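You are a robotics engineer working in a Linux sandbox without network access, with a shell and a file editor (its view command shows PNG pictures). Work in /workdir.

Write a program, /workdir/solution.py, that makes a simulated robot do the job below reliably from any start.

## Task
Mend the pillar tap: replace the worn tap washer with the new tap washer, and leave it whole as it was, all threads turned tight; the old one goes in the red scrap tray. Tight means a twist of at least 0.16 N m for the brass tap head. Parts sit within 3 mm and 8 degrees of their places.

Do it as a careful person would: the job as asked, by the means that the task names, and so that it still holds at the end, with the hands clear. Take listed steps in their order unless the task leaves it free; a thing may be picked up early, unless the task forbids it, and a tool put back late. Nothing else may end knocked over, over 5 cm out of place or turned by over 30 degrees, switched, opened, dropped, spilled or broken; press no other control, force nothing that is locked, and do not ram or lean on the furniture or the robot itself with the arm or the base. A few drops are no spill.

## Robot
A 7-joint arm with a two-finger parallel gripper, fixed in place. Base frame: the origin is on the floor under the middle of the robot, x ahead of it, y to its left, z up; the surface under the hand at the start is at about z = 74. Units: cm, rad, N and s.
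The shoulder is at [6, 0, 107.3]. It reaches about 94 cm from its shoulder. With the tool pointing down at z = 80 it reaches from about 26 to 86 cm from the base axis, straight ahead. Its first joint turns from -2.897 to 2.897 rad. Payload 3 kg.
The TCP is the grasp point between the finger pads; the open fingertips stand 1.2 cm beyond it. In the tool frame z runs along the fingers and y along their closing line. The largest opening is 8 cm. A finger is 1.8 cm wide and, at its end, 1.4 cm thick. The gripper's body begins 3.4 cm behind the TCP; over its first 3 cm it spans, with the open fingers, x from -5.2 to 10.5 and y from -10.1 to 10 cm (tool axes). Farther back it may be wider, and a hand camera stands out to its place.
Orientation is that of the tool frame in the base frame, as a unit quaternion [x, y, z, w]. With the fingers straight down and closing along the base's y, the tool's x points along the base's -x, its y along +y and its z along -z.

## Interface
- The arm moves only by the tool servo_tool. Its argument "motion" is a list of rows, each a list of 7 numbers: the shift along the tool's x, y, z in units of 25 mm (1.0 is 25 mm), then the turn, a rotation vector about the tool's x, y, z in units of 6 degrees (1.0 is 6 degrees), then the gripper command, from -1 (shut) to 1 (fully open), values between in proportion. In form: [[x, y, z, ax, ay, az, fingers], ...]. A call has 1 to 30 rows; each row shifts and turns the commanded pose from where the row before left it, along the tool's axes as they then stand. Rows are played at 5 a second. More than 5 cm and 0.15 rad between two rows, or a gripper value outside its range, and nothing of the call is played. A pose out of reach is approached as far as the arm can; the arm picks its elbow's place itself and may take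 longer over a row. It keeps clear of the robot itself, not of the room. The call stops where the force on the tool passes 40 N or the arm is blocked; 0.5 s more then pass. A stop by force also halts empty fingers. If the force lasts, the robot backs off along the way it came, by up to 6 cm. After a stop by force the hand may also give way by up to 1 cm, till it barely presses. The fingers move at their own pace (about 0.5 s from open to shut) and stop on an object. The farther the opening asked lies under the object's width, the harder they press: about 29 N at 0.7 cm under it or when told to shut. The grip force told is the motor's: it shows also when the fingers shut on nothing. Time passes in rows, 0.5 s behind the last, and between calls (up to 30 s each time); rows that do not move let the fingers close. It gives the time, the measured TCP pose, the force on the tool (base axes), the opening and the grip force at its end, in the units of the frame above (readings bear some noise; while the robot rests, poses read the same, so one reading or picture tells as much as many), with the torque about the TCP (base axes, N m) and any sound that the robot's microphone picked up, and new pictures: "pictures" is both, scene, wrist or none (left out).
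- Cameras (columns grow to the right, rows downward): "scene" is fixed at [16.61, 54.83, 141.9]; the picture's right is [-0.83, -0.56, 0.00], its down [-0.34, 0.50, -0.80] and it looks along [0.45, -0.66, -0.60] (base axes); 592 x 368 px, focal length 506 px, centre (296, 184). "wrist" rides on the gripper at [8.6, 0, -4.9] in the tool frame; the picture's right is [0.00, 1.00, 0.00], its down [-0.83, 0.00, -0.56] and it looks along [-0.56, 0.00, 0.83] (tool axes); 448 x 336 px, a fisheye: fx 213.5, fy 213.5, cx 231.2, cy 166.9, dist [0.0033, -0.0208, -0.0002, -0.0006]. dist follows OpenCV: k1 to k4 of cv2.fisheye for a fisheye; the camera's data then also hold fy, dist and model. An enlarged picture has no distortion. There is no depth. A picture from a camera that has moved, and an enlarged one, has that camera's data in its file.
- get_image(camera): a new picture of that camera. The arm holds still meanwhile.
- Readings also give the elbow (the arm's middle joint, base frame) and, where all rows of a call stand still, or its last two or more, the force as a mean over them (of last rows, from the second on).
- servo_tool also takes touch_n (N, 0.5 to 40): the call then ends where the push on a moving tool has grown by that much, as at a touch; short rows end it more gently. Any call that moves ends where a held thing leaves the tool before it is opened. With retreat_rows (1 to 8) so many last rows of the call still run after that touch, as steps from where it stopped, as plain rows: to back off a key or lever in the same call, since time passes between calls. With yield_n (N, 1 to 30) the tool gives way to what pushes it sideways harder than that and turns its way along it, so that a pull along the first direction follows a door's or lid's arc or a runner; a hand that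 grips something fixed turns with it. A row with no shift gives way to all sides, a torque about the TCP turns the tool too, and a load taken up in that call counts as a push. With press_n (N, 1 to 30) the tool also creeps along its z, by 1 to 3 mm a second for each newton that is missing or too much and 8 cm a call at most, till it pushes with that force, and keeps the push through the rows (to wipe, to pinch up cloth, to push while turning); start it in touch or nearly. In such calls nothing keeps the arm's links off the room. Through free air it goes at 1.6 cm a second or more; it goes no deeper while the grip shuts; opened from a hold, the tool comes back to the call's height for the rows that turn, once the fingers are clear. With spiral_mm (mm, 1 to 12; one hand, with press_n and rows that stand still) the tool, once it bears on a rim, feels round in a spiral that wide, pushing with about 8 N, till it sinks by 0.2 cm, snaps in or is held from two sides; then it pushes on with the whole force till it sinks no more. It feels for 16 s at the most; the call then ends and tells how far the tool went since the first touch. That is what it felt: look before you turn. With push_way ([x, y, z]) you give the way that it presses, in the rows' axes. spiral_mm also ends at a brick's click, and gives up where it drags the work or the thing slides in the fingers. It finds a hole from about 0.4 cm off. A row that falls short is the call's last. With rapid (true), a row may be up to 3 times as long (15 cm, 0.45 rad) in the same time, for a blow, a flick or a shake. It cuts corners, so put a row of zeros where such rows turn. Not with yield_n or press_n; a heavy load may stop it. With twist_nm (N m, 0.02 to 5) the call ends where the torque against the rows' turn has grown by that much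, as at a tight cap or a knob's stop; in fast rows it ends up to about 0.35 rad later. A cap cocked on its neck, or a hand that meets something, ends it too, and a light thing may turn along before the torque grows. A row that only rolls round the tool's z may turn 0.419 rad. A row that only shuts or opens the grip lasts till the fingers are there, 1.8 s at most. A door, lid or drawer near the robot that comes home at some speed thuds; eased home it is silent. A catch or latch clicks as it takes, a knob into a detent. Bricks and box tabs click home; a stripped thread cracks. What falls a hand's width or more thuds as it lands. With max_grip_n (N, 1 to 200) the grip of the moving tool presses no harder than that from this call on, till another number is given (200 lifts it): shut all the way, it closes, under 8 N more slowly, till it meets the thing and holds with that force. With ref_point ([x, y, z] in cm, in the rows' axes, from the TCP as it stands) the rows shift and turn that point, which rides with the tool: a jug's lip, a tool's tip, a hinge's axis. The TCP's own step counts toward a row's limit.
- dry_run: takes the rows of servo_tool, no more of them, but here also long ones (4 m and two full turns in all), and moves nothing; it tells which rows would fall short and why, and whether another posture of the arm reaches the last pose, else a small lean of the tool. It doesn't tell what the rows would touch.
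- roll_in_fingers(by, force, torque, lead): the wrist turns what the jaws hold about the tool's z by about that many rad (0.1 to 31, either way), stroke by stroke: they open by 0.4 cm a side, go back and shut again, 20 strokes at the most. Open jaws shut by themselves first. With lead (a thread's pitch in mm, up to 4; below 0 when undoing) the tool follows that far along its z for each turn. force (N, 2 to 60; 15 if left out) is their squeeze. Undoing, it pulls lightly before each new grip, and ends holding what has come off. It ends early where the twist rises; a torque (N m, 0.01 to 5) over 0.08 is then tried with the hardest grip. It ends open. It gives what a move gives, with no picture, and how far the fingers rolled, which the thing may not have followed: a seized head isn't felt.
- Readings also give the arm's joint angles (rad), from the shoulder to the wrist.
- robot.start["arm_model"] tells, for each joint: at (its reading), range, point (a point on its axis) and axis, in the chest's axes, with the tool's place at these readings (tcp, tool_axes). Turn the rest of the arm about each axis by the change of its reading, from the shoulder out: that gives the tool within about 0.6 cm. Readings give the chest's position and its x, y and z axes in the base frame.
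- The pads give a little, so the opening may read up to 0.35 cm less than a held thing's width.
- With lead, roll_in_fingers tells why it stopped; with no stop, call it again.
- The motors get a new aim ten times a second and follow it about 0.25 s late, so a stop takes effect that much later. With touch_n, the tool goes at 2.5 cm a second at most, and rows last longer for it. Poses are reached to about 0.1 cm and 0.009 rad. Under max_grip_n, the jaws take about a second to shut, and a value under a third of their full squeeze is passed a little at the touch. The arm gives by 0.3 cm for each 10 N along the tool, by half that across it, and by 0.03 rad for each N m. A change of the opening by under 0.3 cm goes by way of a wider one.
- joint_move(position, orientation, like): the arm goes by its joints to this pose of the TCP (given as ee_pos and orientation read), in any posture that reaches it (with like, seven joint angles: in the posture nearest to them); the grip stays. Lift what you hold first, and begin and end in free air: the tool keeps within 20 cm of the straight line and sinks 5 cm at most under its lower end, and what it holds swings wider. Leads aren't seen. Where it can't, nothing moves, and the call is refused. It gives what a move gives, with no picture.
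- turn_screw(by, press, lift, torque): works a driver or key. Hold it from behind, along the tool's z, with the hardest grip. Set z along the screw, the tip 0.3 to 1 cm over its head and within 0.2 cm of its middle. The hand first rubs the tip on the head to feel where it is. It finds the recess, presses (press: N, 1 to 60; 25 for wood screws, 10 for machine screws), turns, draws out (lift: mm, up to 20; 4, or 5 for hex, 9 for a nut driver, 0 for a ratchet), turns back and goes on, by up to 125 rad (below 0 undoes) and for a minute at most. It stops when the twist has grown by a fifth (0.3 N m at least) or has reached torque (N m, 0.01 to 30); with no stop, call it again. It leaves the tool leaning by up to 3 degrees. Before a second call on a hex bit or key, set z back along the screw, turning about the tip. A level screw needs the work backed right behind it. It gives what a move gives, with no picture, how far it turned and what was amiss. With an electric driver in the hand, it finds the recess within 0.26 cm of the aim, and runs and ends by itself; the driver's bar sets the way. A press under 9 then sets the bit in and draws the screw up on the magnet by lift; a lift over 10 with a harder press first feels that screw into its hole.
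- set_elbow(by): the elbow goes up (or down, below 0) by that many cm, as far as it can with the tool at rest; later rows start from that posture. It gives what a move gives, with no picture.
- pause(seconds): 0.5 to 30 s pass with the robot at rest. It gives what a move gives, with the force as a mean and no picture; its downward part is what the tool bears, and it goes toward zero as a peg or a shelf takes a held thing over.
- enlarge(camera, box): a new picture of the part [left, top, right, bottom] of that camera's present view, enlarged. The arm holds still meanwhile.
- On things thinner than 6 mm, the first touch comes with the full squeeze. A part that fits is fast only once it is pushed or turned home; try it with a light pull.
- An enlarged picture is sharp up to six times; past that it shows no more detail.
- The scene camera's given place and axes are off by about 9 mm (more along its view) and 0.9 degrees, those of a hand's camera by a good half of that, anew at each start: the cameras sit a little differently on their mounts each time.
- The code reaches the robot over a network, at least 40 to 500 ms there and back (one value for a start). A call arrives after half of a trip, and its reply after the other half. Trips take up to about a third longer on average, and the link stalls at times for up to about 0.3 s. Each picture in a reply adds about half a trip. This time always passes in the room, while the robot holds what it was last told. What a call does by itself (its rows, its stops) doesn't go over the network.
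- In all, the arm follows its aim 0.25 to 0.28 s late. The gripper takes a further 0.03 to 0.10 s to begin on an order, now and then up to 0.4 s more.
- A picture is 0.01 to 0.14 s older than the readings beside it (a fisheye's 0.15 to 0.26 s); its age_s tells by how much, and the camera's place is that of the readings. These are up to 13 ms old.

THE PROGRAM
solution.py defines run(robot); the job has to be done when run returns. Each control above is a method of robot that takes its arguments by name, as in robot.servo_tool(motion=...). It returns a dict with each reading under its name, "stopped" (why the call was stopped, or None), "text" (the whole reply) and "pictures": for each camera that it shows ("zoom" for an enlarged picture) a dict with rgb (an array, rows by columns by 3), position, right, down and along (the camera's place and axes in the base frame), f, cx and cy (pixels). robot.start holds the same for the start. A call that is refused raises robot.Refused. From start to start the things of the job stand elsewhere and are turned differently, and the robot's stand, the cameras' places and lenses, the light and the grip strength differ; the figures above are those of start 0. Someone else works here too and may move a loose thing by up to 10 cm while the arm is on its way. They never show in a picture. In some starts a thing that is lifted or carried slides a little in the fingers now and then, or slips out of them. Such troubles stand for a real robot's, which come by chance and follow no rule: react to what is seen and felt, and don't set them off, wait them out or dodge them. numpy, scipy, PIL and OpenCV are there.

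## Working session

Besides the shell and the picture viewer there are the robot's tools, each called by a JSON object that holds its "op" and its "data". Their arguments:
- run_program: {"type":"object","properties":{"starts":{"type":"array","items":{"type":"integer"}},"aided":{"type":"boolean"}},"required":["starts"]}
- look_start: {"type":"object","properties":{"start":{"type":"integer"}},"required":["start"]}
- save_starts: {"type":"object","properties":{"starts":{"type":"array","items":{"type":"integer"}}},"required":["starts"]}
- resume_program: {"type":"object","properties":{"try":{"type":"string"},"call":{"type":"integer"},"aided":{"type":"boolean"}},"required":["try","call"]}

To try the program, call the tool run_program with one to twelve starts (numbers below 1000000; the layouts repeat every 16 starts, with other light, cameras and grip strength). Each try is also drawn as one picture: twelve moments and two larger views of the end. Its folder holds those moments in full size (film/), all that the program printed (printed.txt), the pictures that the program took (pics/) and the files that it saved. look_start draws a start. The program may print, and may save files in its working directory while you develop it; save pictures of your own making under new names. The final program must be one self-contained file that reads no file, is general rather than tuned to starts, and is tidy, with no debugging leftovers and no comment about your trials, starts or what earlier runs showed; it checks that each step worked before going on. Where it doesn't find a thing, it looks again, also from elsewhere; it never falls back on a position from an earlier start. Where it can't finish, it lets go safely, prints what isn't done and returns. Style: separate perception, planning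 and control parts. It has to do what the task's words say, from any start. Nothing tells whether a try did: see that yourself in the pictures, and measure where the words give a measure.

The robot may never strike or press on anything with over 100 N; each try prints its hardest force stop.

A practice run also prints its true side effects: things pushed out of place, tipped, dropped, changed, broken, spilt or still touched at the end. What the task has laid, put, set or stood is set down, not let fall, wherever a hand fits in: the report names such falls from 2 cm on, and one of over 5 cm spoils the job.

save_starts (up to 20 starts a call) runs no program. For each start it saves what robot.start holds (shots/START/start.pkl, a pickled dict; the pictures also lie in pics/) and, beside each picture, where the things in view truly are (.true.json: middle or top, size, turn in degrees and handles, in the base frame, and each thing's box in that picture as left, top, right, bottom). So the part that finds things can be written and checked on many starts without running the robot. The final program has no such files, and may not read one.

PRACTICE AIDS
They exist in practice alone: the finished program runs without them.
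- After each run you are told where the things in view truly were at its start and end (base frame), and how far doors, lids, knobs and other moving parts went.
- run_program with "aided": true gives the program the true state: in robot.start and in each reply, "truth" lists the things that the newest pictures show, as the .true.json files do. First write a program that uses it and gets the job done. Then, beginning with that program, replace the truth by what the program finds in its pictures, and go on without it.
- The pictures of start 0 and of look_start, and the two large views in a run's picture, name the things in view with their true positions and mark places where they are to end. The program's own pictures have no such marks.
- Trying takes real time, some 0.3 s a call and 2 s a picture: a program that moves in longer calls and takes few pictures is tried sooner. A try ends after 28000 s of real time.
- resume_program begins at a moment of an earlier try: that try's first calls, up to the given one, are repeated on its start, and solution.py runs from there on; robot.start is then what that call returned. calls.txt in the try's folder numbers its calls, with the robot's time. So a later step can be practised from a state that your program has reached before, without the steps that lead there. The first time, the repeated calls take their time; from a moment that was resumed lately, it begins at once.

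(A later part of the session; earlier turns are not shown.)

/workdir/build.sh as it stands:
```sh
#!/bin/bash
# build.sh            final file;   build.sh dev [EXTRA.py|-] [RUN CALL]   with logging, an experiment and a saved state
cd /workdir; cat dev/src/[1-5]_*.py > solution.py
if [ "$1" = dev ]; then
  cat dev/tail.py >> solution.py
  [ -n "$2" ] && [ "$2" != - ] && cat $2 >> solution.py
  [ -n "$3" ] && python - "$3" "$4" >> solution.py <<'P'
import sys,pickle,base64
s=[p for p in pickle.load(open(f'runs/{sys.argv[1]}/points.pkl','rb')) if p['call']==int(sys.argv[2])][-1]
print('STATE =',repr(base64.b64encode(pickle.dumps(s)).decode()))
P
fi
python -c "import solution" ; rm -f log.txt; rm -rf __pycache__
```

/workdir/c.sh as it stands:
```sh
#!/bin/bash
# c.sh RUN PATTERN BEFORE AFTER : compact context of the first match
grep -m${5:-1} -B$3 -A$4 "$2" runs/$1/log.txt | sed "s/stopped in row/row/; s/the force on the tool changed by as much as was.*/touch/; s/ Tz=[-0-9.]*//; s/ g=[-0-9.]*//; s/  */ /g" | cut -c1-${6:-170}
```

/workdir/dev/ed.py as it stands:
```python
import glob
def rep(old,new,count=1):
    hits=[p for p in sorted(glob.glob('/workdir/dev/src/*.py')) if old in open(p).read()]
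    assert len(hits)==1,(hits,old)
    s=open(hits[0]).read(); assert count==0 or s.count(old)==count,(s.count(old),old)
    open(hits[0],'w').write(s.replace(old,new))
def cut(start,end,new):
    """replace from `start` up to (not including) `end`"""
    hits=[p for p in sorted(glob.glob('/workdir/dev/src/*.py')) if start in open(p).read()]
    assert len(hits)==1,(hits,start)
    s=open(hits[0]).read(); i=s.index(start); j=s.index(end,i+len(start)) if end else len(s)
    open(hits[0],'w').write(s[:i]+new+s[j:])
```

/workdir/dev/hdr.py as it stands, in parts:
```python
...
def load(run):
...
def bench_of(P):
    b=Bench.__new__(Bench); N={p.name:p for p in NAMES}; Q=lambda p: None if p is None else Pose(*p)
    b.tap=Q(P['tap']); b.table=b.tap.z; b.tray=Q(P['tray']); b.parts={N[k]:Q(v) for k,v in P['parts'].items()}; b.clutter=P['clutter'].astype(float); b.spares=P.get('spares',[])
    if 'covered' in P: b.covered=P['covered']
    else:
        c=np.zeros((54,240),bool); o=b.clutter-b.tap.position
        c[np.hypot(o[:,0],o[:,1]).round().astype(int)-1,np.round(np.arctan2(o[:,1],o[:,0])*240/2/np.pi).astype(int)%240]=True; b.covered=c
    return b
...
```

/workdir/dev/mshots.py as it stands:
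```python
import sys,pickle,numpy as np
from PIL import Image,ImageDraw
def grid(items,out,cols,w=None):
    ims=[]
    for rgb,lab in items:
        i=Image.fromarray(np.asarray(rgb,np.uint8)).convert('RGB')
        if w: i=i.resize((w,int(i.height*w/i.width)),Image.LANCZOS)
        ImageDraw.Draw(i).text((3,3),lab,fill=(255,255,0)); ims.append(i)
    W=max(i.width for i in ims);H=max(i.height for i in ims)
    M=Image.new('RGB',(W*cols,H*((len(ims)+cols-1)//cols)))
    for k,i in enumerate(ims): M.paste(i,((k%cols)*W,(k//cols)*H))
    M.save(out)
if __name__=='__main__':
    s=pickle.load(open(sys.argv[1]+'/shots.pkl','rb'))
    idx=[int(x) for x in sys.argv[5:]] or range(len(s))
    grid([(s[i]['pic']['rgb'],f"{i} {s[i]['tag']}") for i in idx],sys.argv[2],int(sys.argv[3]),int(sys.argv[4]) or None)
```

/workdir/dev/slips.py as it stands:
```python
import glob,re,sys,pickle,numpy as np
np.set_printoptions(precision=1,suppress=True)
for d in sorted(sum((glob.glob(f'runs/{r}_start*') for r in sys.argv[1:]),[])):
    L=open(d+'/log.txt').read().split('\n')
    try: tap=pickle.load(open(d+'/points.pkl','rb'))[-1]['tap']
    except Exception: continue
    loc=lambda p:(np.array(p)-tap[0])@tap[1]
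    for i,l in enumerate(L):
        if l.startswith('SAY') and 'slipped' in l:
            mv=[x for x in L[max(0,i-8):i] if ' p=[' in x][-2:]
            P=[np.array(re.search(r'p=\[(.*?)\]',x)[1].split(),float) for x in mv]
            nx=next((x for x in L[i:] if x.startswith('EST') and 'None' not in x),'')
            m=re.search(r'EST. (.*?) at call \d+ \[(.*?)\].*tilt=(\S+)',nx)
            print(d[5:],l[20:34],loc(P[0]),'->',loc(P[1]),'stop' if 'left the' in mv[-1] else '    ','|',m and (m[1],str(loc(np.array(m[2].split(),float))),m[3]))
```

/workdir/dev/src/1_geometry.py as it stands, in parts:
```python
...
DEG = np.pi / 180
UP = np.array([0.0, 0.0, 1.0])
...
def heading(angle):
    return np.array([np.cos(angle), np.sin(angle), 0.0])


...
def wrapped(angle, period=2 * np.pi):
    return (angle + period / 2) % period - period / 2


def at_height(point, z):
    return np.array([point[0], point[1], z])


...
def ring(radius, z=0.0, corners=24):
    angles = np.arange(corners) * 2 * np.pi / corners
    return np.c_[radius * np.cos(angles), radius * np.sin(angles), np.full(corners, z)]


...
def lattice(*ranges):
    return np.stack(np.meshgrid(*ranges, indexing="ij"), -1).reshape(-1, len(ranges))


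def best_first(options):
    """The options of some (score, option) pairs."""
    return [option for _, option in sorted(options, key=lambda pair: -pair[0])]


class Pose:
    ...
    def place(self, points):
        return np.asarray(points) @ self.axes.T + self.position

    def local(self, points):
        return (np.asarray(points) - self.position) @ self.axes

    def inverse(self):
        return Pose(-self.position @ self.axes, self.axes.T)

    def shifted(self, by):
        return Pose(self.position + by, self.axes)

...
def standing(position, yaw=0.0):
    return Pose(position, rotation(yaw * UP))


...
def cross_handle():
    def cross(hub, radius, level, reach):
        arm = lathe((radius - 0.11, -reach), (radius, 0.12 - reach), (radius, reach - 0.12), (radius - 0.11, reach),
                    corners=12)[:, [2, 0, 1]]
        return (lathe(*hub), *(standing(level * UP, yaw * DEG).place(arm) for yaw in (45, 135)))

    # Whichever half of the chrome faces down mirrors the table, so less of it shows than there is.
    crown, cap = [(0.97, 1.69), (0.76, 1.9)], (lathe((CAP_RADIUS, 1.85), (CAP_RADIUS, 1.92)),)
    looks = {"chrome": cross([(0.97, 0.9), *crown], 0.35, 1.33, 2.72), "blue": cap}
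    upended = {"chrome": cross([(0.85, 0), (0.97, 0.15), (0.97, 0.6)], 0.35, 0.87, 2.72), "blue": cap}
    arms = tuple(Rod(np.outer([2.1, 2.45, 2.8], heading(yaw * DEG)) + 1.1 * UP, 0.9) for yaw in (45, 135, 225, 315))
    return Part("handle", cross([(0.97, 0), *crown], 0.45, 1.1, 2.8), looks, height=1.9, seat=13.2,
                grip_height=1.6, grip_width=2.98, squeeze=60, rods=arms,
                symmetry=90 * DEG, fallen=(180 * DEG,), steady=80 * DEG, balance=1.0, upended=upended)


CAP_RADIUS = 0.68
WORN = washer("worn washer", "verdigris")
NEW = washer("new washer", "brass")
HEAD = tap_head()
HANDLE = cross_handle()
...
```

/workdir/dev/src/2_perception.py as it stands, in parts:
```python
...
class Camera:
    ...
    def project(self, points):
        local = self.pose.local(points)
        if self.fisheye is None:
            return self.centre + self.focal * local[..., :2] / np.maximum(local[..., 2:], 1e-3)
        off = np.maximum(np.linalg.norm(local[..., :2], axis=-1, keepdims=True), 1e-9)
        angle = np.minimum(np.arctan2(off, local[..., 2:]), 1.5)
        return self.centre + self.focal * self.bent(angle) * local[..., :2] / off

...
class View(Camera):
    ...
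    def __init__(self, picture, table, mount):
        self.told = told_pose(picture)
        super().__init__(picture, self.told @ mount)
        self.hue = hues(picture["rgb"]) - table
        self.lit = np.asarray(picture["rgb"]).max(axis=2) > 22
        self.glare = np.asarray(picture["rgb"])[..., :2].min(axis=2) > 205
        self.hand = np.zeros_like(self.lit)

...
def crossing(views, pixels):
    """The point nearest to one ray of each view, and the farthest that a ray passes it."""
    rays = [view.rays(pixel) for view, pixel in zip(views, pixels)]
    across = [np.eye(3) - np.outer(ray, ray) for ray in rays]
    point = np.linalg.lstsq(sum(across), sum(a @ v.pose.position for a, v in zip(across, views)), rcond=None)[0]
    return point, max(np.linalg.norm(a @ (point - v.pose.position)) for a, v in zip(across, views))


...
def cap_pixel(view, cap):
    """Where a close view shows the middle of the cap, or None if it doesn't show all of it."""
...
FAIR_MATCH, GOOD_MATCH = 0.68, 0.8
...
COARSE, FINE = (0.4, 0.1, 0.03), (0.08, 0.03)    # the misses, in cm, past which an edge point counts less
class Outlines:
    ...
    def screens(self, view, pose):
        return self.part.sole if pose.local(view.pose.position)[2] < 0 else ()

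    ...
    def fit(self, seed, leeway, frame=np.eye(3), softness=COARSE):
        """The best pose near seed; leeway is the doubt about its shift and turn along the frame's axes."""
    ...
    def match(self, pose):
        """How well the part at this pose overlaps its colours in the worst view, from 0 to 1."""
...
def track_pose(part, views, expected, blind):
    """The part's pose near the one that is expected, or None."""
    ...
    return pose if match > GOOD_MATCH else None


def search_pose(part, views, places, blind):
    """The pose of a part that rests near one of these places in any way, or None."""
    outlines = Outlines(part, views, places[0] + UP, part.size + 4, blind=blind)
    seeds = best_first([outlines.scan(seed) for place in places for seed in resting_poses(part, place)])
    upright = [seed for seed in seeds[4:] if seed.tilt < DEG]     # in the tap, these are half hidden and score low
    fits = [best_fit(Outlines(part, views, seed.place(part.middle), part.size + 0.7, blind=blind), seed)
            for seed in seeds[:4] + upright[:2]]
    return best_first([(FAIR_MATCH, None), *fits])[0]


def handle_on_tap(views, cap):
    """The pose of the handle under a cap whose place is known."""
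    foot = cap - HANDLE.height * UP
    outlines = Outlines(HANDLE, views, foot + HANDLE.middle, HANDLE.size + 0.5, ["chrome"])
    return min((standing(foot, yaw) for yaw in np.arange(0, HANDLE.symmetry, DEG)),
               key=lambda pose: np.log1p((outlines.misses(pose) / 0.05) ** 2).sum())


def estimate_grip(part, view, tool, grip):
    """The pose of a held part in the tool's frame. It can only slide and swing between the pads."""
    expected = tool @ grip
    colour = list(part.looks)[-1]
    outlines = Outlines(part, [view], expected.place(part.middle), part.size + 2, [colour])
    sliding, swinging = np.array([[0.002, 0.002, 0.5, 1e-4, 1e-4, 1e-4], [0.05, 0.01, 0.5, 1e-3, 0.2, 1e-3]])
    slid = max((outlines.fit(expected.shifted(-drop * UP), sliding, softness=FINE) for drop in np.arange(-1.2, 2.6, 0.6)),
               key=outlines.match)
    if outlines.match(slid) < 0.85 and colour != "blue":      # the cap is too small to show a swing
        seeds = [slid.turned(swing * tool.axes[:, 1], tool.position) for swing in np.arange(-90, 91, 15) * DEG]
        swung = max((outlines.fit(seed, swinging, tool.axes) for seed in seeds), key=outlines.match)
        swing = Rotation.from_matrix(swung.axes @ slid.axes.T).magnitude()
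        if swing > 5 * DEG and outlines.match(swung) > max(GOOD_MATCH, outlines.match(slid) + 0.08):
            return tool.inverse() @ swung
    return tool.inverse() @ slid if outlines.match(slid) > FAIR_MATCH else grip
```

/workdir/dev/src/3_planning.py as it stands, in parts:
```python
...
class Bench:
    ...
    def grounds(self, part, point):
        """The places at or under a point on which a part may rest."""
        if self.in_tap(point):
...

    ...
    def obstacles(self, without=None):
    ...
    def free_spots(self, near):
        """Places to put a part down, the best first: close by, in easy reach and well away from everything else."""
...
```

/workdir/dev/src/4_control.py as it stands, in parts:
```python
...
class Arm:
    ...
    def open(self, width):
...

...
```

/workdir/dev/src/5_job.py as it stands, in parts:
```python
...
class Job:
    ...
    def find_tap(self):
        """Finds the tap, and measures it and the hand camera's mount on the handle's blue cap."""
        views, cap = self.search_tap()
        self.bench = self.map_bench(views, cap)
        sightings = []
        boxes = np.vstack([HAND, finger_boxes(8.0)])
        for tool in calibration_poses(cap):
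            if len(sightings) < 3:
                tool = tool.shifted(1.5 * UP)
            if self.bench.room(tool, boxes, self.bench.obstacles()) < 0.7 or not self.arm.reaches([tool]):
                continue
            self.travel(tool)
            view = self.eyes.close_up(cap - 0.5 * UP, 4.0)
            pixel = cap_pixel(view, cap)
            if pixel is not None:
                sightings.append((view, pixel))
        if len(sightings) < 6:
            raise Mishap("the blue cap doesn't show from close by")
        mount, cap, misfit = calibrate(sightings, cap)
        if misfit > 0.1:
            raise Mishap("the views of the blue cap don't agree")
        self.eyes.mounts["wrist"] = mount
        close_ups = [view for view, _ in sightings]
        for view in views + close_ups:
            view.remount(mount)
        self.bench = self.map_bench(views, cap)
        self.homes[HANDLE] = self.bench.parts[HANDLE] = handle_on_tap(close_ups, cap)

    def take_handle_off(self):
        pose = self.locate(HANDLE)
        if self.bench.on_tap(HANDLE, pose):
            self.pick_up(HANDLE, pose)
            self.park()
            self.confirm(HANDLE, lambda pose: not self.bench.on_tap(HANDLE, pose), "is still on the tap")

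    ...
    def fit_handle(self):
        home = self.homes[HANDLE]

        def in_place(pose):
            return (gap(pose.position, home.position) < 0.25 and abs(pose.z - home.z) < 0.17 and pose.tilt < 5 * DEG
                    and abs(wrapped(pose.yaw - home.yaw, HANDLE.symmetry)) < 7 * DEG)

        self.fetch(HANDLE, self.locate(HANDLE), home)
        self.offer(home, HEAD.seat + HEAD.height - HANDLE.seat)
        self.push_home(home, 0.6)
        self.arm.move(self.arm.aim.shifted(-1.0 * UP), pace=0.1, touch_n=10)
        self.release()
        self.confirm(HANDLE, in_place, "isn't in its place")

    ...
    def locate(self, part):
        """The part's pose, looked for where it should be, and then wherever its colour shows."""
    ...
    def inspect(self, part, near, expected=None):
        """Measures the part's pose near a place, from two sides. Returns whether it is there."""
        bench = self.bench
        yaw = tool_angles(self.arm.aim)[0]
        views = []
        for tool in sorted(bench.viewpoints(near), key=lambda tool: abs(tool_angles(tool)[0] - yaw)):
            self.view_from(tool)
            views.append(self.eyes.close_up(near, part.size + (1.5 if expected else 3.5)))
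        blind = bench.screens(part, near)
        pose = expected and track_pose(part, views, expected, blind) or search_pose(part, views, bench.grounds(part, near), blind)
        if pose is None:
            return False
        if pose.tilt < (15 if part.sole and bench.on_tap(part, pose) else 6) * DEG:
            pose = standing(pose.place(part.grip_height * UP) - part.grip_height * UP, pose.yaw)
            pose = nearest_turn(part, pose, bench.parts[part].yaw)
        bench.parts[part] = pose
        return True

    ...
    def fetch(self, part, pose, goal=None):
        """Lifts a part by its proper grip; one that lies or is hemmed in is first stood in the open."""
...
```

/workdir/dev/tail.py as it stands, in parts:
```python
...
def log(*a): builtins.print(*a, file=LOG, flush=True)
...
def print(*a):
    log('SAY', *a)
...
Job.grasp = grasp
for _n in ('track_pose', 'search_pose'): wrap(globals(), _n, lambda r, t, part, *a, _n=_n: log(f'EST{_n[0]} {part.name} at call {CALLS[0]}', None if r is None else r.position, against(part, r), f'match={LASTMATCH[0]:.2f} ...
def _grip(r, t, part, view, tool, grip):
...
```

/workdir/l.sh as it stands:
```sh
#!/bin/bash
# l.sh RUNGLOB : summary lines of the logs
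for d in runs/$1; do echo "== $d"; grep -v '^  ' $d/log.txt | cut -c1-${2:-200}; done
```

View /tmp/a.png

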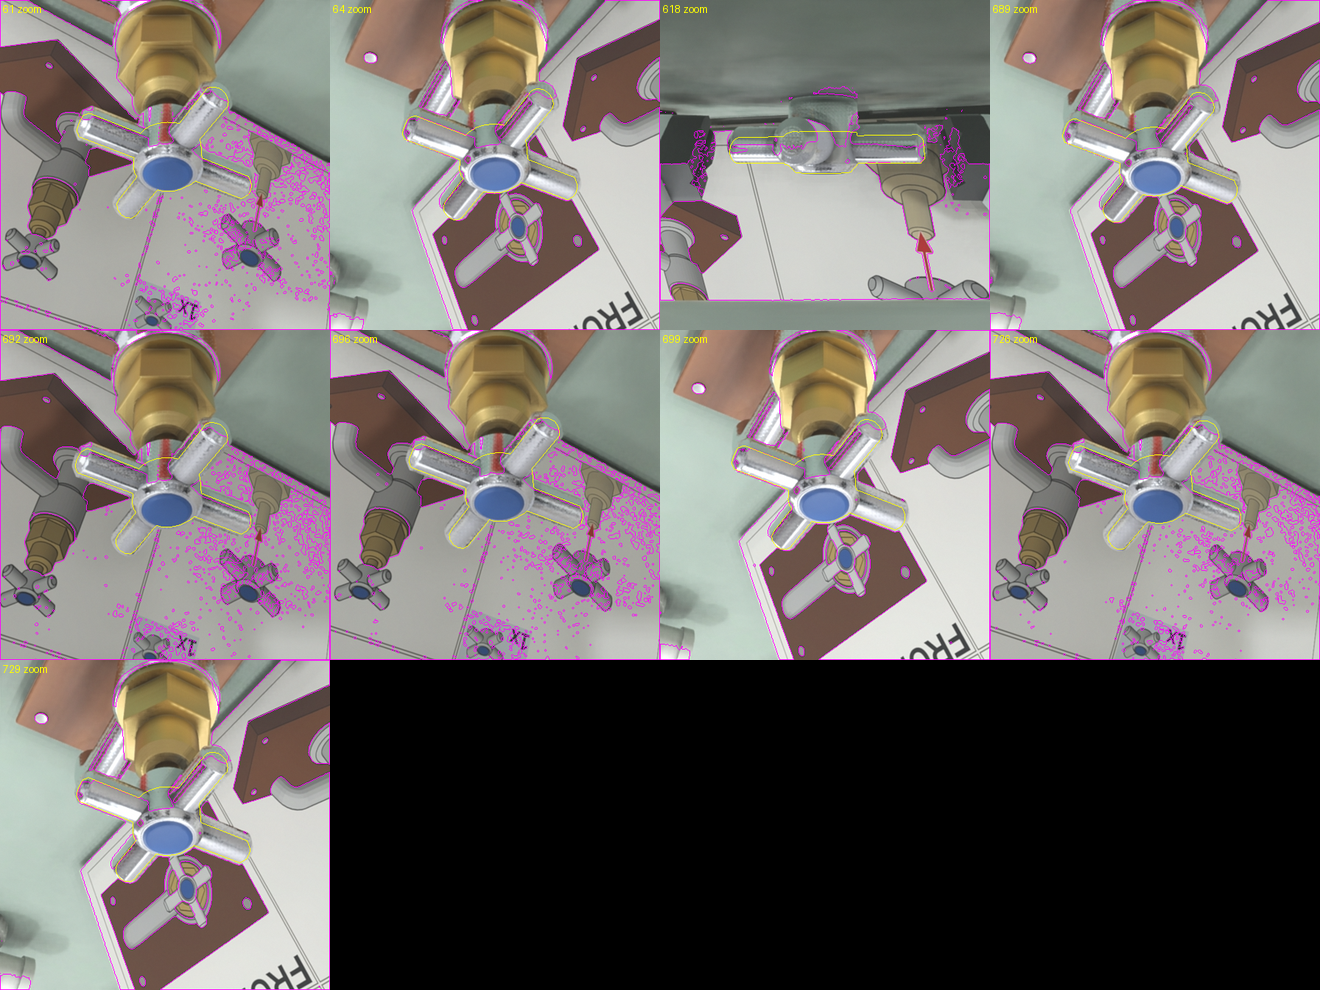

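```bash
cd /workdir && cat > dev/t_yaw.py <<'E'
exec(open('dev/hdr.py').read())
def stripes(views, greys, foot, yaws):
    patch = lattice(np.linspace(1.3, 2.5, 13), np.linspace(-0.7, 0.7, 29), [1.1])
    scores = np.zeros(len(yaws))
    for view, grey in zip(views, greys):
        for i, yaw in enumerate(yaws):
            points = np.array([standing(foot, yaw + arm * DEG).place(patch) for arm in (45, 135, 225, 315)])
            seen = cv2.remap(grey, view.project(points).astype(np.float32), None, cv2.INTER_LINEAR, borderMode=cv2.BORDER_REPLICATE).reshape(4, 13, 29)
            scores[i] += np.abs(np.diff(seen, axis=2).clip(-CL, CL).mean(1)).sum()
    return scores
yaws=np.arange(0,90)*DEG; CL=0.1
import re
for run in sorted(glob.glob('runs/03[01]_start*'))+sorted(glob.glob('runs/028_start*')):
    if run.endswith(('t18','t49')): continue
    S,P=load(run[5:]); Z=[s for s in S if 'zoom' in s['tag']]; out=[]
    for l in open(run+'/log.txt'):
        m=re.match(r'EST. handle at call (\d+) \[(.*?)\].*tilt=(\S+)/(\S+) dyaw=(\S+)',l)
        if not m or float(m[4])>6: continue
        c=int(m[1]); pair=[s for s in Z if s['call']<=c][-2:]; foot=np.array(m[2].split(),float)
        t=pair[-1]['K']['cross handle']
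        greys=[np.log(cv2.GaussianBlur(np.asarray(s['pic']['rgb'],np.float32).mean(2),(0,0),1.0)+20) for s in pair]
        sc=stripes([s['view'] for s in pair],greys,foot,yaws); k=sc.argmax()
        far=sc[np.abs(wrapped(yaws-yaws[k],np.pi/2))>15*DEG].max()
        out.append(f"{wrapped(yaws[k]-(t['yaw']+45)*DEG,np.pi/2)/DEG:.0f}/{float(m[5]):.0f}({far/sc[k]:.1f})")
    print(run[5:],' '.join(out[:9]))
E
python dev/t_yaw.py
```

```text
030_start28 0/-0(0.5) 0/-0(0.4) 0/-0(0.4) 0/-0(0.5)
030_start29 0/-1(0.5) 0/-0(0.4) -1/-0(0.4) 1/-1(0.5)
030_start30 0/-1(0.5) -1/-0(0.4)
030_start31 0/-0(0.5) 0/-0(0.4) 0/-0(0.4) -1/-0(0.5)
030_start32 1/0(0.5) 1/0(0.5) 0/0(0.5) -1/1(0.6)
030_start33 0/0(0.5) -1/-0(0.5) -1/-0(0.5) -1/0(0.5)
030_start34 0/0(0.5) 1/-1(0.5) 1/-0(0.4)
030_start35 1/-1(0.4) 0/-0(0.4) -1/-0(0.4) 1/-1(0.5)
030_start36 0/-1(0.6) -1/-0(0.4) -1/-0(0.4) 0/-1(0.6)
030_start37 0/-0(0.5) 0/0(0.4) 1/0(0.4) 0/0(0.5)
030_start38 -1/-0(0.5) -1/-1(0.4) -1/-1(0.4) 0/0(0.5) 0/-0(0.5)
030_start39 0/-2(0.5) -1/-0(0.5) -1/-0(0.5) -1/-0(0.6) 0/0(0.5) -1/-1(0.5)
031_start30 1/-0(0.4) 0/-0(0.5) -1/-0(0.4) 0/-0(0.4)
031_start40 -1/-4(0.6) 0/-0(0.6) 0/0(0.5) -1/0(0.5) 0/-0(0.6) -1/-12(0.6) 0/-10(0.5) -1/-24(0.6) -1/-24(0.6)
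031_start41 0/-1(0.5) -1/-0(0.5) -1/-0(0.5) 0/-0(0.4)
031_start42 1/-1(0.6) 0/-0(0.4) -1/-0(0.4) 1/0(0.6)
031_start43 -1/-1(0.6) 0/-0(0.4) -1/-0(0.4) 0/0(0.5) 1/0(0.5) 1/-1(0.5)
031_start44 1/-1(0.5) 0/-0(0.4) 0/-0(0.4) 1/-1(0.5)
031_start45 -1/-1(0.5) 0/-0(0.4) 0/-0(0.4) 0/-1(0.5)
031_start46 1/-1(0.4) -1/-1(0.4) -1/-1(0.4) 1/0(0.4)
031_start47 -1/-0(0.5) 0/0(0.4) 0/0(0.4) 0/-0(0.5) 1/-0(0.5)
031_start48 0/0(0.5) -1/0(0.5) 1/0(0.5) 0/1(0.5)
031_start50 1/-1(0.4) 1/0(0.4) 1/0(0.4) -1/-0(0.5) 1/-0(0.5) -1/-0(0.5)
028_start16 0/0(0.5) 1/0(0.5) 1/0(0.5) 0/0(0.5) 0/1(0.5)
028_start17 0/-0(0.4) 0/0(0.4) 0/0(0.4) -1/-0(0.5)
028_start19 0/-1(0.5) 0/0(0.4) 0/0(0.4) 0/-0(0.5)
028_start20 0/-1(0.5) 0/-1(0.4) 1/-1(0.4) 1/-0(0.4) -1/-1(0.5)
028_start21 -1/-0(0.5) 0/0(0.4) 0/0(0.4) -1/-0(0.5)
028_start22 0/-0(0.5) 1/1(0.4) 1/0(0.4) 0/-0(0.5) -1/-0(0.5)
028_start23 -1/-2(0.6) 0/0(0.5) 0/0(0.5) 0/-1(0.5)
028_start24 -1/-3(0.6) 0/-0(0.4) 1/-0(0.4) 0/-0(0.4) 0/-3(0.6)
028_start25 0/-1(0.4) -1/0(0.5) -1/0(0.5) 0/-0(0.4)
028_start26 0/1(0.5) -1/-0(0.4) -1/-0(0.4) 1/1(0.5)
028_start27 0/-0(0.5) 0/0(0.4) 1/0(0.4) 0/0(0.4)
```

```bash
cd /workdir && python - <<'E'
import sys; sys.path.insert(0,'dev')
from ed import *
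cut('def handle_on_tap(','def estimate_grip(','''def handle_under(views, cap):
    """The pose of the upright handle under a cap, turned so that its arms lie along the chrome's streaks."""
    foot = cap - HANDLE.height * UP
    along, across = np.linspace(1.3, 2.5, 13), np.linspace(-0.7, 0.7, 29)
    patch = lattice(along, across, [ARM_LEVEL])
    yaws = np.arange(0, 90) * DEG
    points = np.array([[standing(foot, yaw + arm * DEG).place(patch) for arm in (45, 135, 225, 315)] for yaw in yaws])
    streaks = np.zeros(len(yaws))
    for view in views:
        pixels = view.project(points).reshape(-1, len(patch), 2).astype(np.float32)
        shades = cv2.remap(view.shade, pixels, None, cv2.INTER_LINEAR, borderMode=cv2.BORDER_REPLICATE)
        steps = np.diff(shades.reshape(len(yaws), 4, len(along), len(across))).clip(-0.1, 0.1)
        streaks += np.abs(steps.mean(2)).sum((1, 2))
    return standing(foot, yaws[streaks.argmax()])


def upright_handle(views, place):
    """The pose of the handle where close views agree on its cap, level over a place; or None."""
    pixels = [cap_pixel(view, place + HANDLE.height * UP) for view in views]
    if any(pixel is None for pixel in pixels):
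        return None
    cap, miss = crossing(views, pixels)
    return handle_under(views, cap) if miss < 0.1 and abs(cap[2] - HANDLE.height - place[2]) < 2.2 else None


def measure_pose(part, views, places, expected, blind):
    """The pose of a part near these places, by the quickest means that tells it; or None."""
    return (part is HANDLE and upright_handle(views, places[0])
            or expected and track_pose(part, views, expected, blind)
            or search_pose(part, views, places, blind))


''')
rep('handle_on_tap(close_ups, cap)','handle_under(close_ups, cap)')
rep('''        self.glare = np''','''        self.shade = np.log(cv2.GaussianBlur(np.asarray(picture["rgb"], np.float32).mean(2), (0, 0), 1.0) + 20)
        self.glare = np''')
rep('''        blind = bench.screens(part, near)
        pose = expected and track_pose(part, views, expected, blind) or search_pose(part, views, bench.grounds(part, near), blind)
''','''        pose = measure_pose(part, views, bench.grounds(part, near), expected, bench.screens(part, near))
''')
rep('CAP_RADIUS = 0.68\n','CAP_RADIUS, ARM_LEVEL = 0.68, 1.1\n')
rep('''heading(yaw * DEG)) + 1.1 * UP, 0.9) for yaw in (45, 135, 225, 315))''','''heading(yaw * DEG)) + ARM_LEVEL * UP, 0.9)
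                 for yaw in (45, 135, 225, 315))''')
rep('*crown], 0.45, 1.1, 2.8)','*crown], 0.45, ARM_LEVEL, 2.8)')
E
sed -i "s/for _n in ('track_pose', 'search_pose')/wrap(globals(), 'upright_handle', lambda r, t, *a: r and log(f'ESTc handle at call {CALLS[0]}', r.position, against(HANDLE, r), f'match=1.00 {t:.1f}s'))\nfor _n in ('track_pose', 'search_pose')/" dev/tail.py
cat > dev/t_cap.py <<'E'
exec(open('dev/hdr.py').read())
import re,time
E=[];miss=0
for run in sorted(glob.glob('runs/03[01]_start*'))+sorted(glob.glob('runs/028_start*')):
    S,P=load(run[5:]); b=bench_of(P); Z=[s for s in S if 'zoom' in s['tag']]; done=set()
    for l in open(run+'/log.txt'):
        m=re.match(r'EST. handle at call (\d+) (\[.*?\]|None)',l)
        if not m or m[1] in done: continue
        done.add(m[1]); c=int(m[1]); pair=[s for s in Z if s['call']<=c][-2:]; t=pair[-1]['K']['cross handle']
        near=np.array(t['centre']) if m[2]!='None' else at_height(pair[0]['tool'].position,75)
        p=upright_handle([s['view'] for s in pair],b.grounds(HANDLE,near)[0])
        if p is None:
            if m[2]!='None' and t['tilt']<10: print('missed',run,c,t['centre'],t['tilt'])
            continue
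        e=np.r_[p.place(HANDLE.middle)-t['centre'],wrapped(p.yaw-(t['yaw']+45)*DEG,np.pi/2)/DEG]
        if np.abs(e[:3]).max()>0.17 or t['tilt']>3: print(run,c,m[2],e,t['tilt'])
        else: E.append(e)
E=np.array(E); print(len(E),E.mean(0),E.std(0),np.abs(E).max(0))
E
python dev/t_cap.py
```

```text
missed runs/031_start49 198 [10.4, 31.0, 1.0] 0
173 [ 0.02 -0.   -0.01 -0.1 ] [0.04 0.05 0.03 0.67] [0.13 0.12 0.09 2.  ]
```

```bash
cd /workdir && bash l.sh 031_start43 170 | awk '/STEP screw/{f=1} f' | head -12; bash c.sh 031_start43 "doesn't go into" 9 8 1 190; echo; bash l.sh 031_start50 170 | awk '/STEP push/{f=1} f' | head -40
```

```text
STEP screw the head in tight POINT call=296 t=402.2
ESTt tap head at call 303 [25.99 54.66 74.04] err=[-0.01 -0.05  0.04] tilt=0.2/0 dyaw=0.9 match=0.98 0.6s
ESTt new washer at call 310 [47.83 60.69 81.24] err=[ 0.03 -0.01  0.04] tilt=0.1/0 dyaw=-6.7 match=0.96 0.2s
GRIP tap head at call 331 shift=[-0.   -0.    0.02] swing=[-0. -0.  0.] new err=[-0.06  0.02  0.  ] tilt=0.3/0 dyaw=-0.1 old err=[-0.06  0.02  0.03] tilt=0.3/0 dyaw=-0.1 
SAY While trying to screw the head in tight: the tap head doesn't go into its place
STEP screw the head in tight POINT call=335 t=462.5
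ESTt tap head at call 347 [47.94 60.61 82.59] err=[ 0.04 -0.09 -0.01] tilt=0.1/0 dyaw=1.2 match=0.95 0.5s
ESTt tap head at call 415 [47.98 60.63 82.05] err=[ 0.07 -0.09  0.05] tilt=0.4/0 dyaw=-2.0 match=0.97 0.4s
STEP push the handle on POINT call=415 t=579.4
ESTt handle at call 422 [38.   48.5  74.06] err=[ 0.02 -0.1   0.01] tilt=0.8/0 dyaw=-0.0 match=0.92 0.4s
SAY While trying to push the handle on: the part slipped out of the fingers
STEP push the handle on POINT call=437 t=605.6
 326 n=3 {'max_grip_n': 60} p=[26.01 54.71 77.16] a=[81.1 -0.4 -0.2] F=[0.5, 0.7, -0.4] w=2.96 
 327 n=2 p=[26.01 54.74 78.65] a=[81.1 -0.4 -0.2] F=[0.3, -0.1, -1.8] w=2.96 
 328 n=5 p=[25.94 54.56 90.14] a=[81.1 -0.3 -0.2] F=[0.4, 0.4, -2.2] w=2.96 
 329 n=14 p=[47.96 60.7 90.3 ] a=[-15.7 -0.1 0.4] F=[-0.1, 0.3, -2.1] w=2.96 
GRIP tap head at call 331 shift=[-0. -0. 0.02] swing=[-0. -0. 0.] new err=[-0.06 0.02 0. ] tilt=0.3/0 dyaw=-0.1 old err=[-0.06 0.02 0.03] tilt=0.3/0 dyaw=-0.1 match=0.95 1.1s
 332 n=5 p=[48.02 60.63 88.14] a=[-16.1 -0.2 0.1] F=[-0.4, -0.5, -1.2] w=2.95 
 333 n=25 {'press_n': 4, 'yield_n': 1} p=[47.99 60.65 86.22] a=[-16.1 -0.1 0.1] F=[0.2, -0.4, 2.4] w=2.95 
 334 n=25 {'press_n': 4, 'yield_n': 1} p=[47.99 60.65 86.22] a=[-16.1 -0.1 0.1] F=[0.6, 0.6, -0.1] w=2.95 
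 335 n=25 {'press_n': 4, 'spiral_mm': 4} p=[48. 60.65 86.22] a=[-16.6 0.1 -0.1] F=[0.4, 0.6, -0.2] w=2.95 row 13: it sank and bears again, or is held from two sides;
SAY While trying to screw the head in tight: the tap head doesn't go into its place
STEP screw the head in tight POINT call=335 t=462.5
 336 n=5 {'touch_n': 4.5} p=[48. 60.65 86.22] a=[-16.6 0.1 -0.1] F=[1.2, -0.1, -3.0] w=2.95 row 4: touch
 337 n=1 p=[48. 60.65 86.22] a=[-16.6 0.1 -0.1] F=[-0.4, -0.5, -3.5] w=2.95 
 338 n=1 p=[48.03 60.7 86.23] a=[-16.6 0.1 -0.1] F=[-0.2, 0.6, 0.5] w=4.35 
 339 n=4 p=[48.09 60.55 91.64] a=[-16.6 0.1 -0.1] F=[0.7, 1.1, -1.0] w=4.35 
 340 n=1 p=[48.06 60.63 92.59] a=[-16.6 0.1 -0.1] F=[-0.1, 0.5, -0.2] w=4.35 
 341 n=2 p=[46.04 60.91 92.7 ] a=[-8.3 0.1 -0. ] F=[-1.0, -0.2, -0.1] w=4.35 
 342 n=1 p=[46. 60.92 92.69] a=[-8.3 0.1 -0. ] F=[1.0, 0.3, -0.5] w=7.96 

STEP push the handle on POINT call=371 t=538.7
ESTt handle at call 378 [39.48 39.9  74.09] err=[ 0.08 -0.1   0.04] tilt=0.6/0 dyaw=0.2 match=0.94 0.3s
SAY While trying to push the handle on: the part slipped out of the fingers
STEP push the handle on POINT call=395 t=570.4
ESTs handle at call 406 [35.33 44.92 75.85] err=[ 0.02 -0.1   0.  ] tilt=179.1/180 dyaw=-0.6 match=0.87 3.1s
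PINCH handle at [ 1.74 -1.75  0.17] angles [ 36.42 -25.     0.  ] then [ 0.96 77.5 ]
GRIP handle at call 426 shift=[ 1.17 -0.01 -0.26] swing=[ 0. -0. -0.] new err=[0.06 0.03 1.25] tilt=76.8/78 dyaw=35.3 old err=[0.06 0.03 0.05] tilt=76.8/78 dyaw=35.3 matc
ESTs handle at call 444 [32.67 44.98 75.85] err=[ 0.06 -0.13 -0.1 ] tilt=179.5/178 dyaw=-0.4 match=0.88 2.5s
PINCH handle at [-1.48 -1.49  0.1 ] angles [128.63 -34.     0.  ] then [ 0.89 75.  ]
GRIP handle at call 463 shift=[ 1.16  0.   -0.31] swing=[-0.  0.  0.] new err=[-0.    0.06  1.49] tilt=71.0/70 dyaw=-23.7 old err=[-0.    0.06  0.29] tilt=71.0/70 dyaw=-2
ESTs handle at call 481 [32.57 45.11 75.86] err=[ 0.06 -0.1   0.01] tilt=179.3/180 dyaw=-0.0 match=0.87 3.0s
PINCH handle at [-1.48 -1.5   0.13] angles [127.96 -34.     0.  ] then [ 0.88 75.  ]
GRIP handle at call 500 shift=[ 1.16 -0.01 -0.31] swing=[-0. -0. -0.] new err=[-0.02 -0.01  1.41] tilt=70.7/70 dyaw=-26.5 old err=[-0.02 -0.01  0.21] tilt=70.7/70 dyaw=-2
ESTs handle at call 518 [32.66 44.97 75.83] err=[ 0.05 -0.04 -0.02] tilt=179.5/180 dyaw=0.0 match=0.88 2.6s
PINCH handle at [-1.48 -1.49  0.08] angles [128.04 -34.     0.  ] then [ 0.89 75.  ]
GRIP handle at call 538 shift=[ 1.16  0.   -0.31] swing=[ 0.  0. -0.] new err=[-0.06  0.02  1.46] tilt=70.8/67 dyaw=-26.7 old err=[-0.06  0.02  0.26] tilt=70.8/67 dyaw=-2
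ESTs handle at call 556 [32.71 45.06 75.87] err=[ 0.01 -0.07  0.02] tilt=178.6/180 dyaw=-0.5 match=0.86 3.3s
PINCH handle at [ 1.51 -1.49  0.17] angles [127.47 -34.     0.  ] then [ 0.87 75.  ]
GRIP handle at call 575 shift=[ 1.16  0.   -0.31] swing=[-0.  0. -0.] new err=[-0.03 -0.01  1.41] tilt=69.6/69 dyaw=24.0 old err=[-0.03 -0.01  0.21] tilt=69.6/69 dyaw=24.
ESTs handle at call 595 [30.5  46.4  74.13] err=[ 0.02 -0.09  0.08] tilt=1.1/0 dyaw=-0.1 match=0.89 4.2s
SAY While trying to push the handle on: the handle can't be stood up
STEP push the handle on POINT call=595 t=872.8
ESTt handle at call 601 [30.5  46.42 74.1 ] err=[ 0.01 -0.07  0.05] tilt=0.8/0 dyaw=-0.1 match=0.93 0.4s
GRIP handle at call 618 shift=[-0.    0.    0.07] swing=[ 0.  0. -0.] new err=[ 0.04  0.02 -0.03] tilt=0.1/0 dyaw=0.5 old err=[0.04 0.02 0.04] tilt=0.1/0 dyaw=0.5 match=0
ESTt handle at call 633 [51.47 49.97 87.29] err=[-0.01 -0.1   0.04] tilt=2.1/0 dyaw=-0.4 match=0.91 0.4s
STEP see that the worn washer is still in the tray POINT call=633 t=934.8
ESTt worn washer at call 640 [57.6  33.55 74.48] err=[ 0.01 -0.05  0.08] tilt=0.1/0 dyaw=1.2 match=0.85 0.2s
STEP see that the worn washer is still in the tray POINT call=642 t=949.5
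SAY The tap is mended.
```

```bash
cd /workdir && python - <<'E'
import sys; sys.path.insert(0,'dev')
from ed import *
cut('''    slid = max((outlines.fit(expected.shifted(-drop''','''    if outlines.match(slid) < 0.85''','''    seeds = [expected.shifted(-drop * UP) for drop in np.arange(-1.2, 2.6, 0.6)]
    slid = max((outlines.fit(seed, sliding, softness=FINE) for seed in seeds), key=outlines.match)
''')
rep('''    return tool.inverse() @ slid if outlines.match(slid) > FAIR_MATCH else grip''','''    return tool.inverse() @ slid if outlines.match(slid) > max(FAIR_MATCH, outlines.match(expected) + 0.05) else grip''')
E
cat > dev/t_map.py <<'E'
exec(open('dev/hdr.py').read())
ims=[]
for n in range(16):
    run=[r for r in sorted(glob.glob('runs/03[01]_start*')) if int(r.split('start')[1])%16==n][0]
    P=pickle.load(open(run+'/points.pkl','rb'))[0]; b=bench_of(P)
    im=np.full((330,330,3),255,np.uint8); px=lambda p:tuple((165+3*b.tap.local(p)[:2]*[1,-1]).round().astype(int).tolist())
    for p in b.obstacles(): cv2.circle(im,px(p),2,(150,150,150),-1)
    for r in (47,63,78): cv2.polylines(im,[np.array([px(p) for p in ring(r,74,90)])],True,(0,160,0))
    for part,col in ((HANDLE,(0,0,255)),(HEAD,(255,150,0))):
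        s=b.free_spots(b.tap.position)[0]; b.parts[part]=standing(s); cv2.circle(im,px(s),8,col,-1)
    ims.append((im,f'{n}'))
grid(ims,'/tmp/a.png',4,330)
E
python dev/t_map.py
```

```text
(no output)
```

View /tmp/a.png

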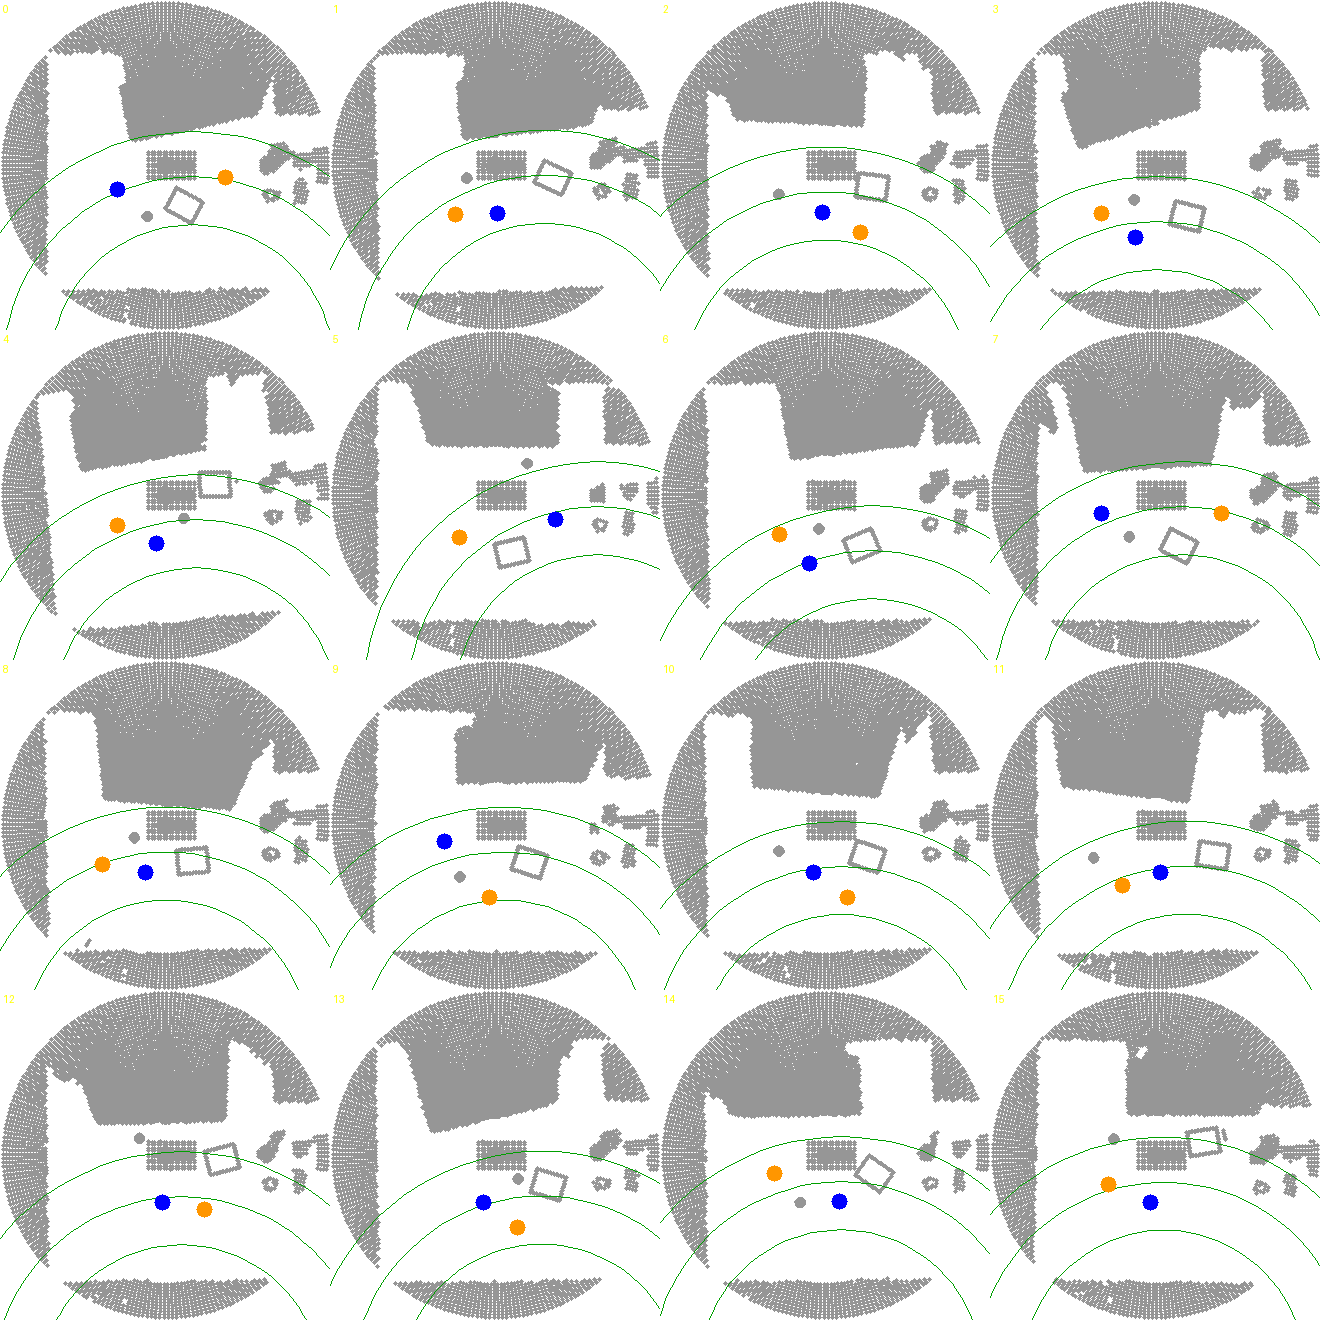

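```bash
cd /workdir && python - <<'E'
import sys; sys.path.insert(0,'dev')
from ed import *
rep('''    return best_first([(FAIR_MATCH, None), *fits])[0]
''','''    rests = np.array([0, *part.fallen])
    fits = [(match, pose) for match, pose in fits
            if match > (FAIR_MATCH if abs(pose.tilt - rests).min() < 25 * DEG else GOOD_MATCH)]
    return best_first(fits)[0] if fits else None
''')
rep('grip_height=1.6, grip_width=2.98, squeeze=60','grip_height=1.6, grip_width=2.98, squeeze=22')
rep('''        self.fetch(HANDLE, self.locate(HANDLE), home)
''','''        pose = self.locate(HANDLE)
        if in_place(pose) and HANDLE not in self.dropped:
            return
        self.fetch(HANDLE, pose, home)
''')
E
bash build.sh dev
```

```text
(no output)
```

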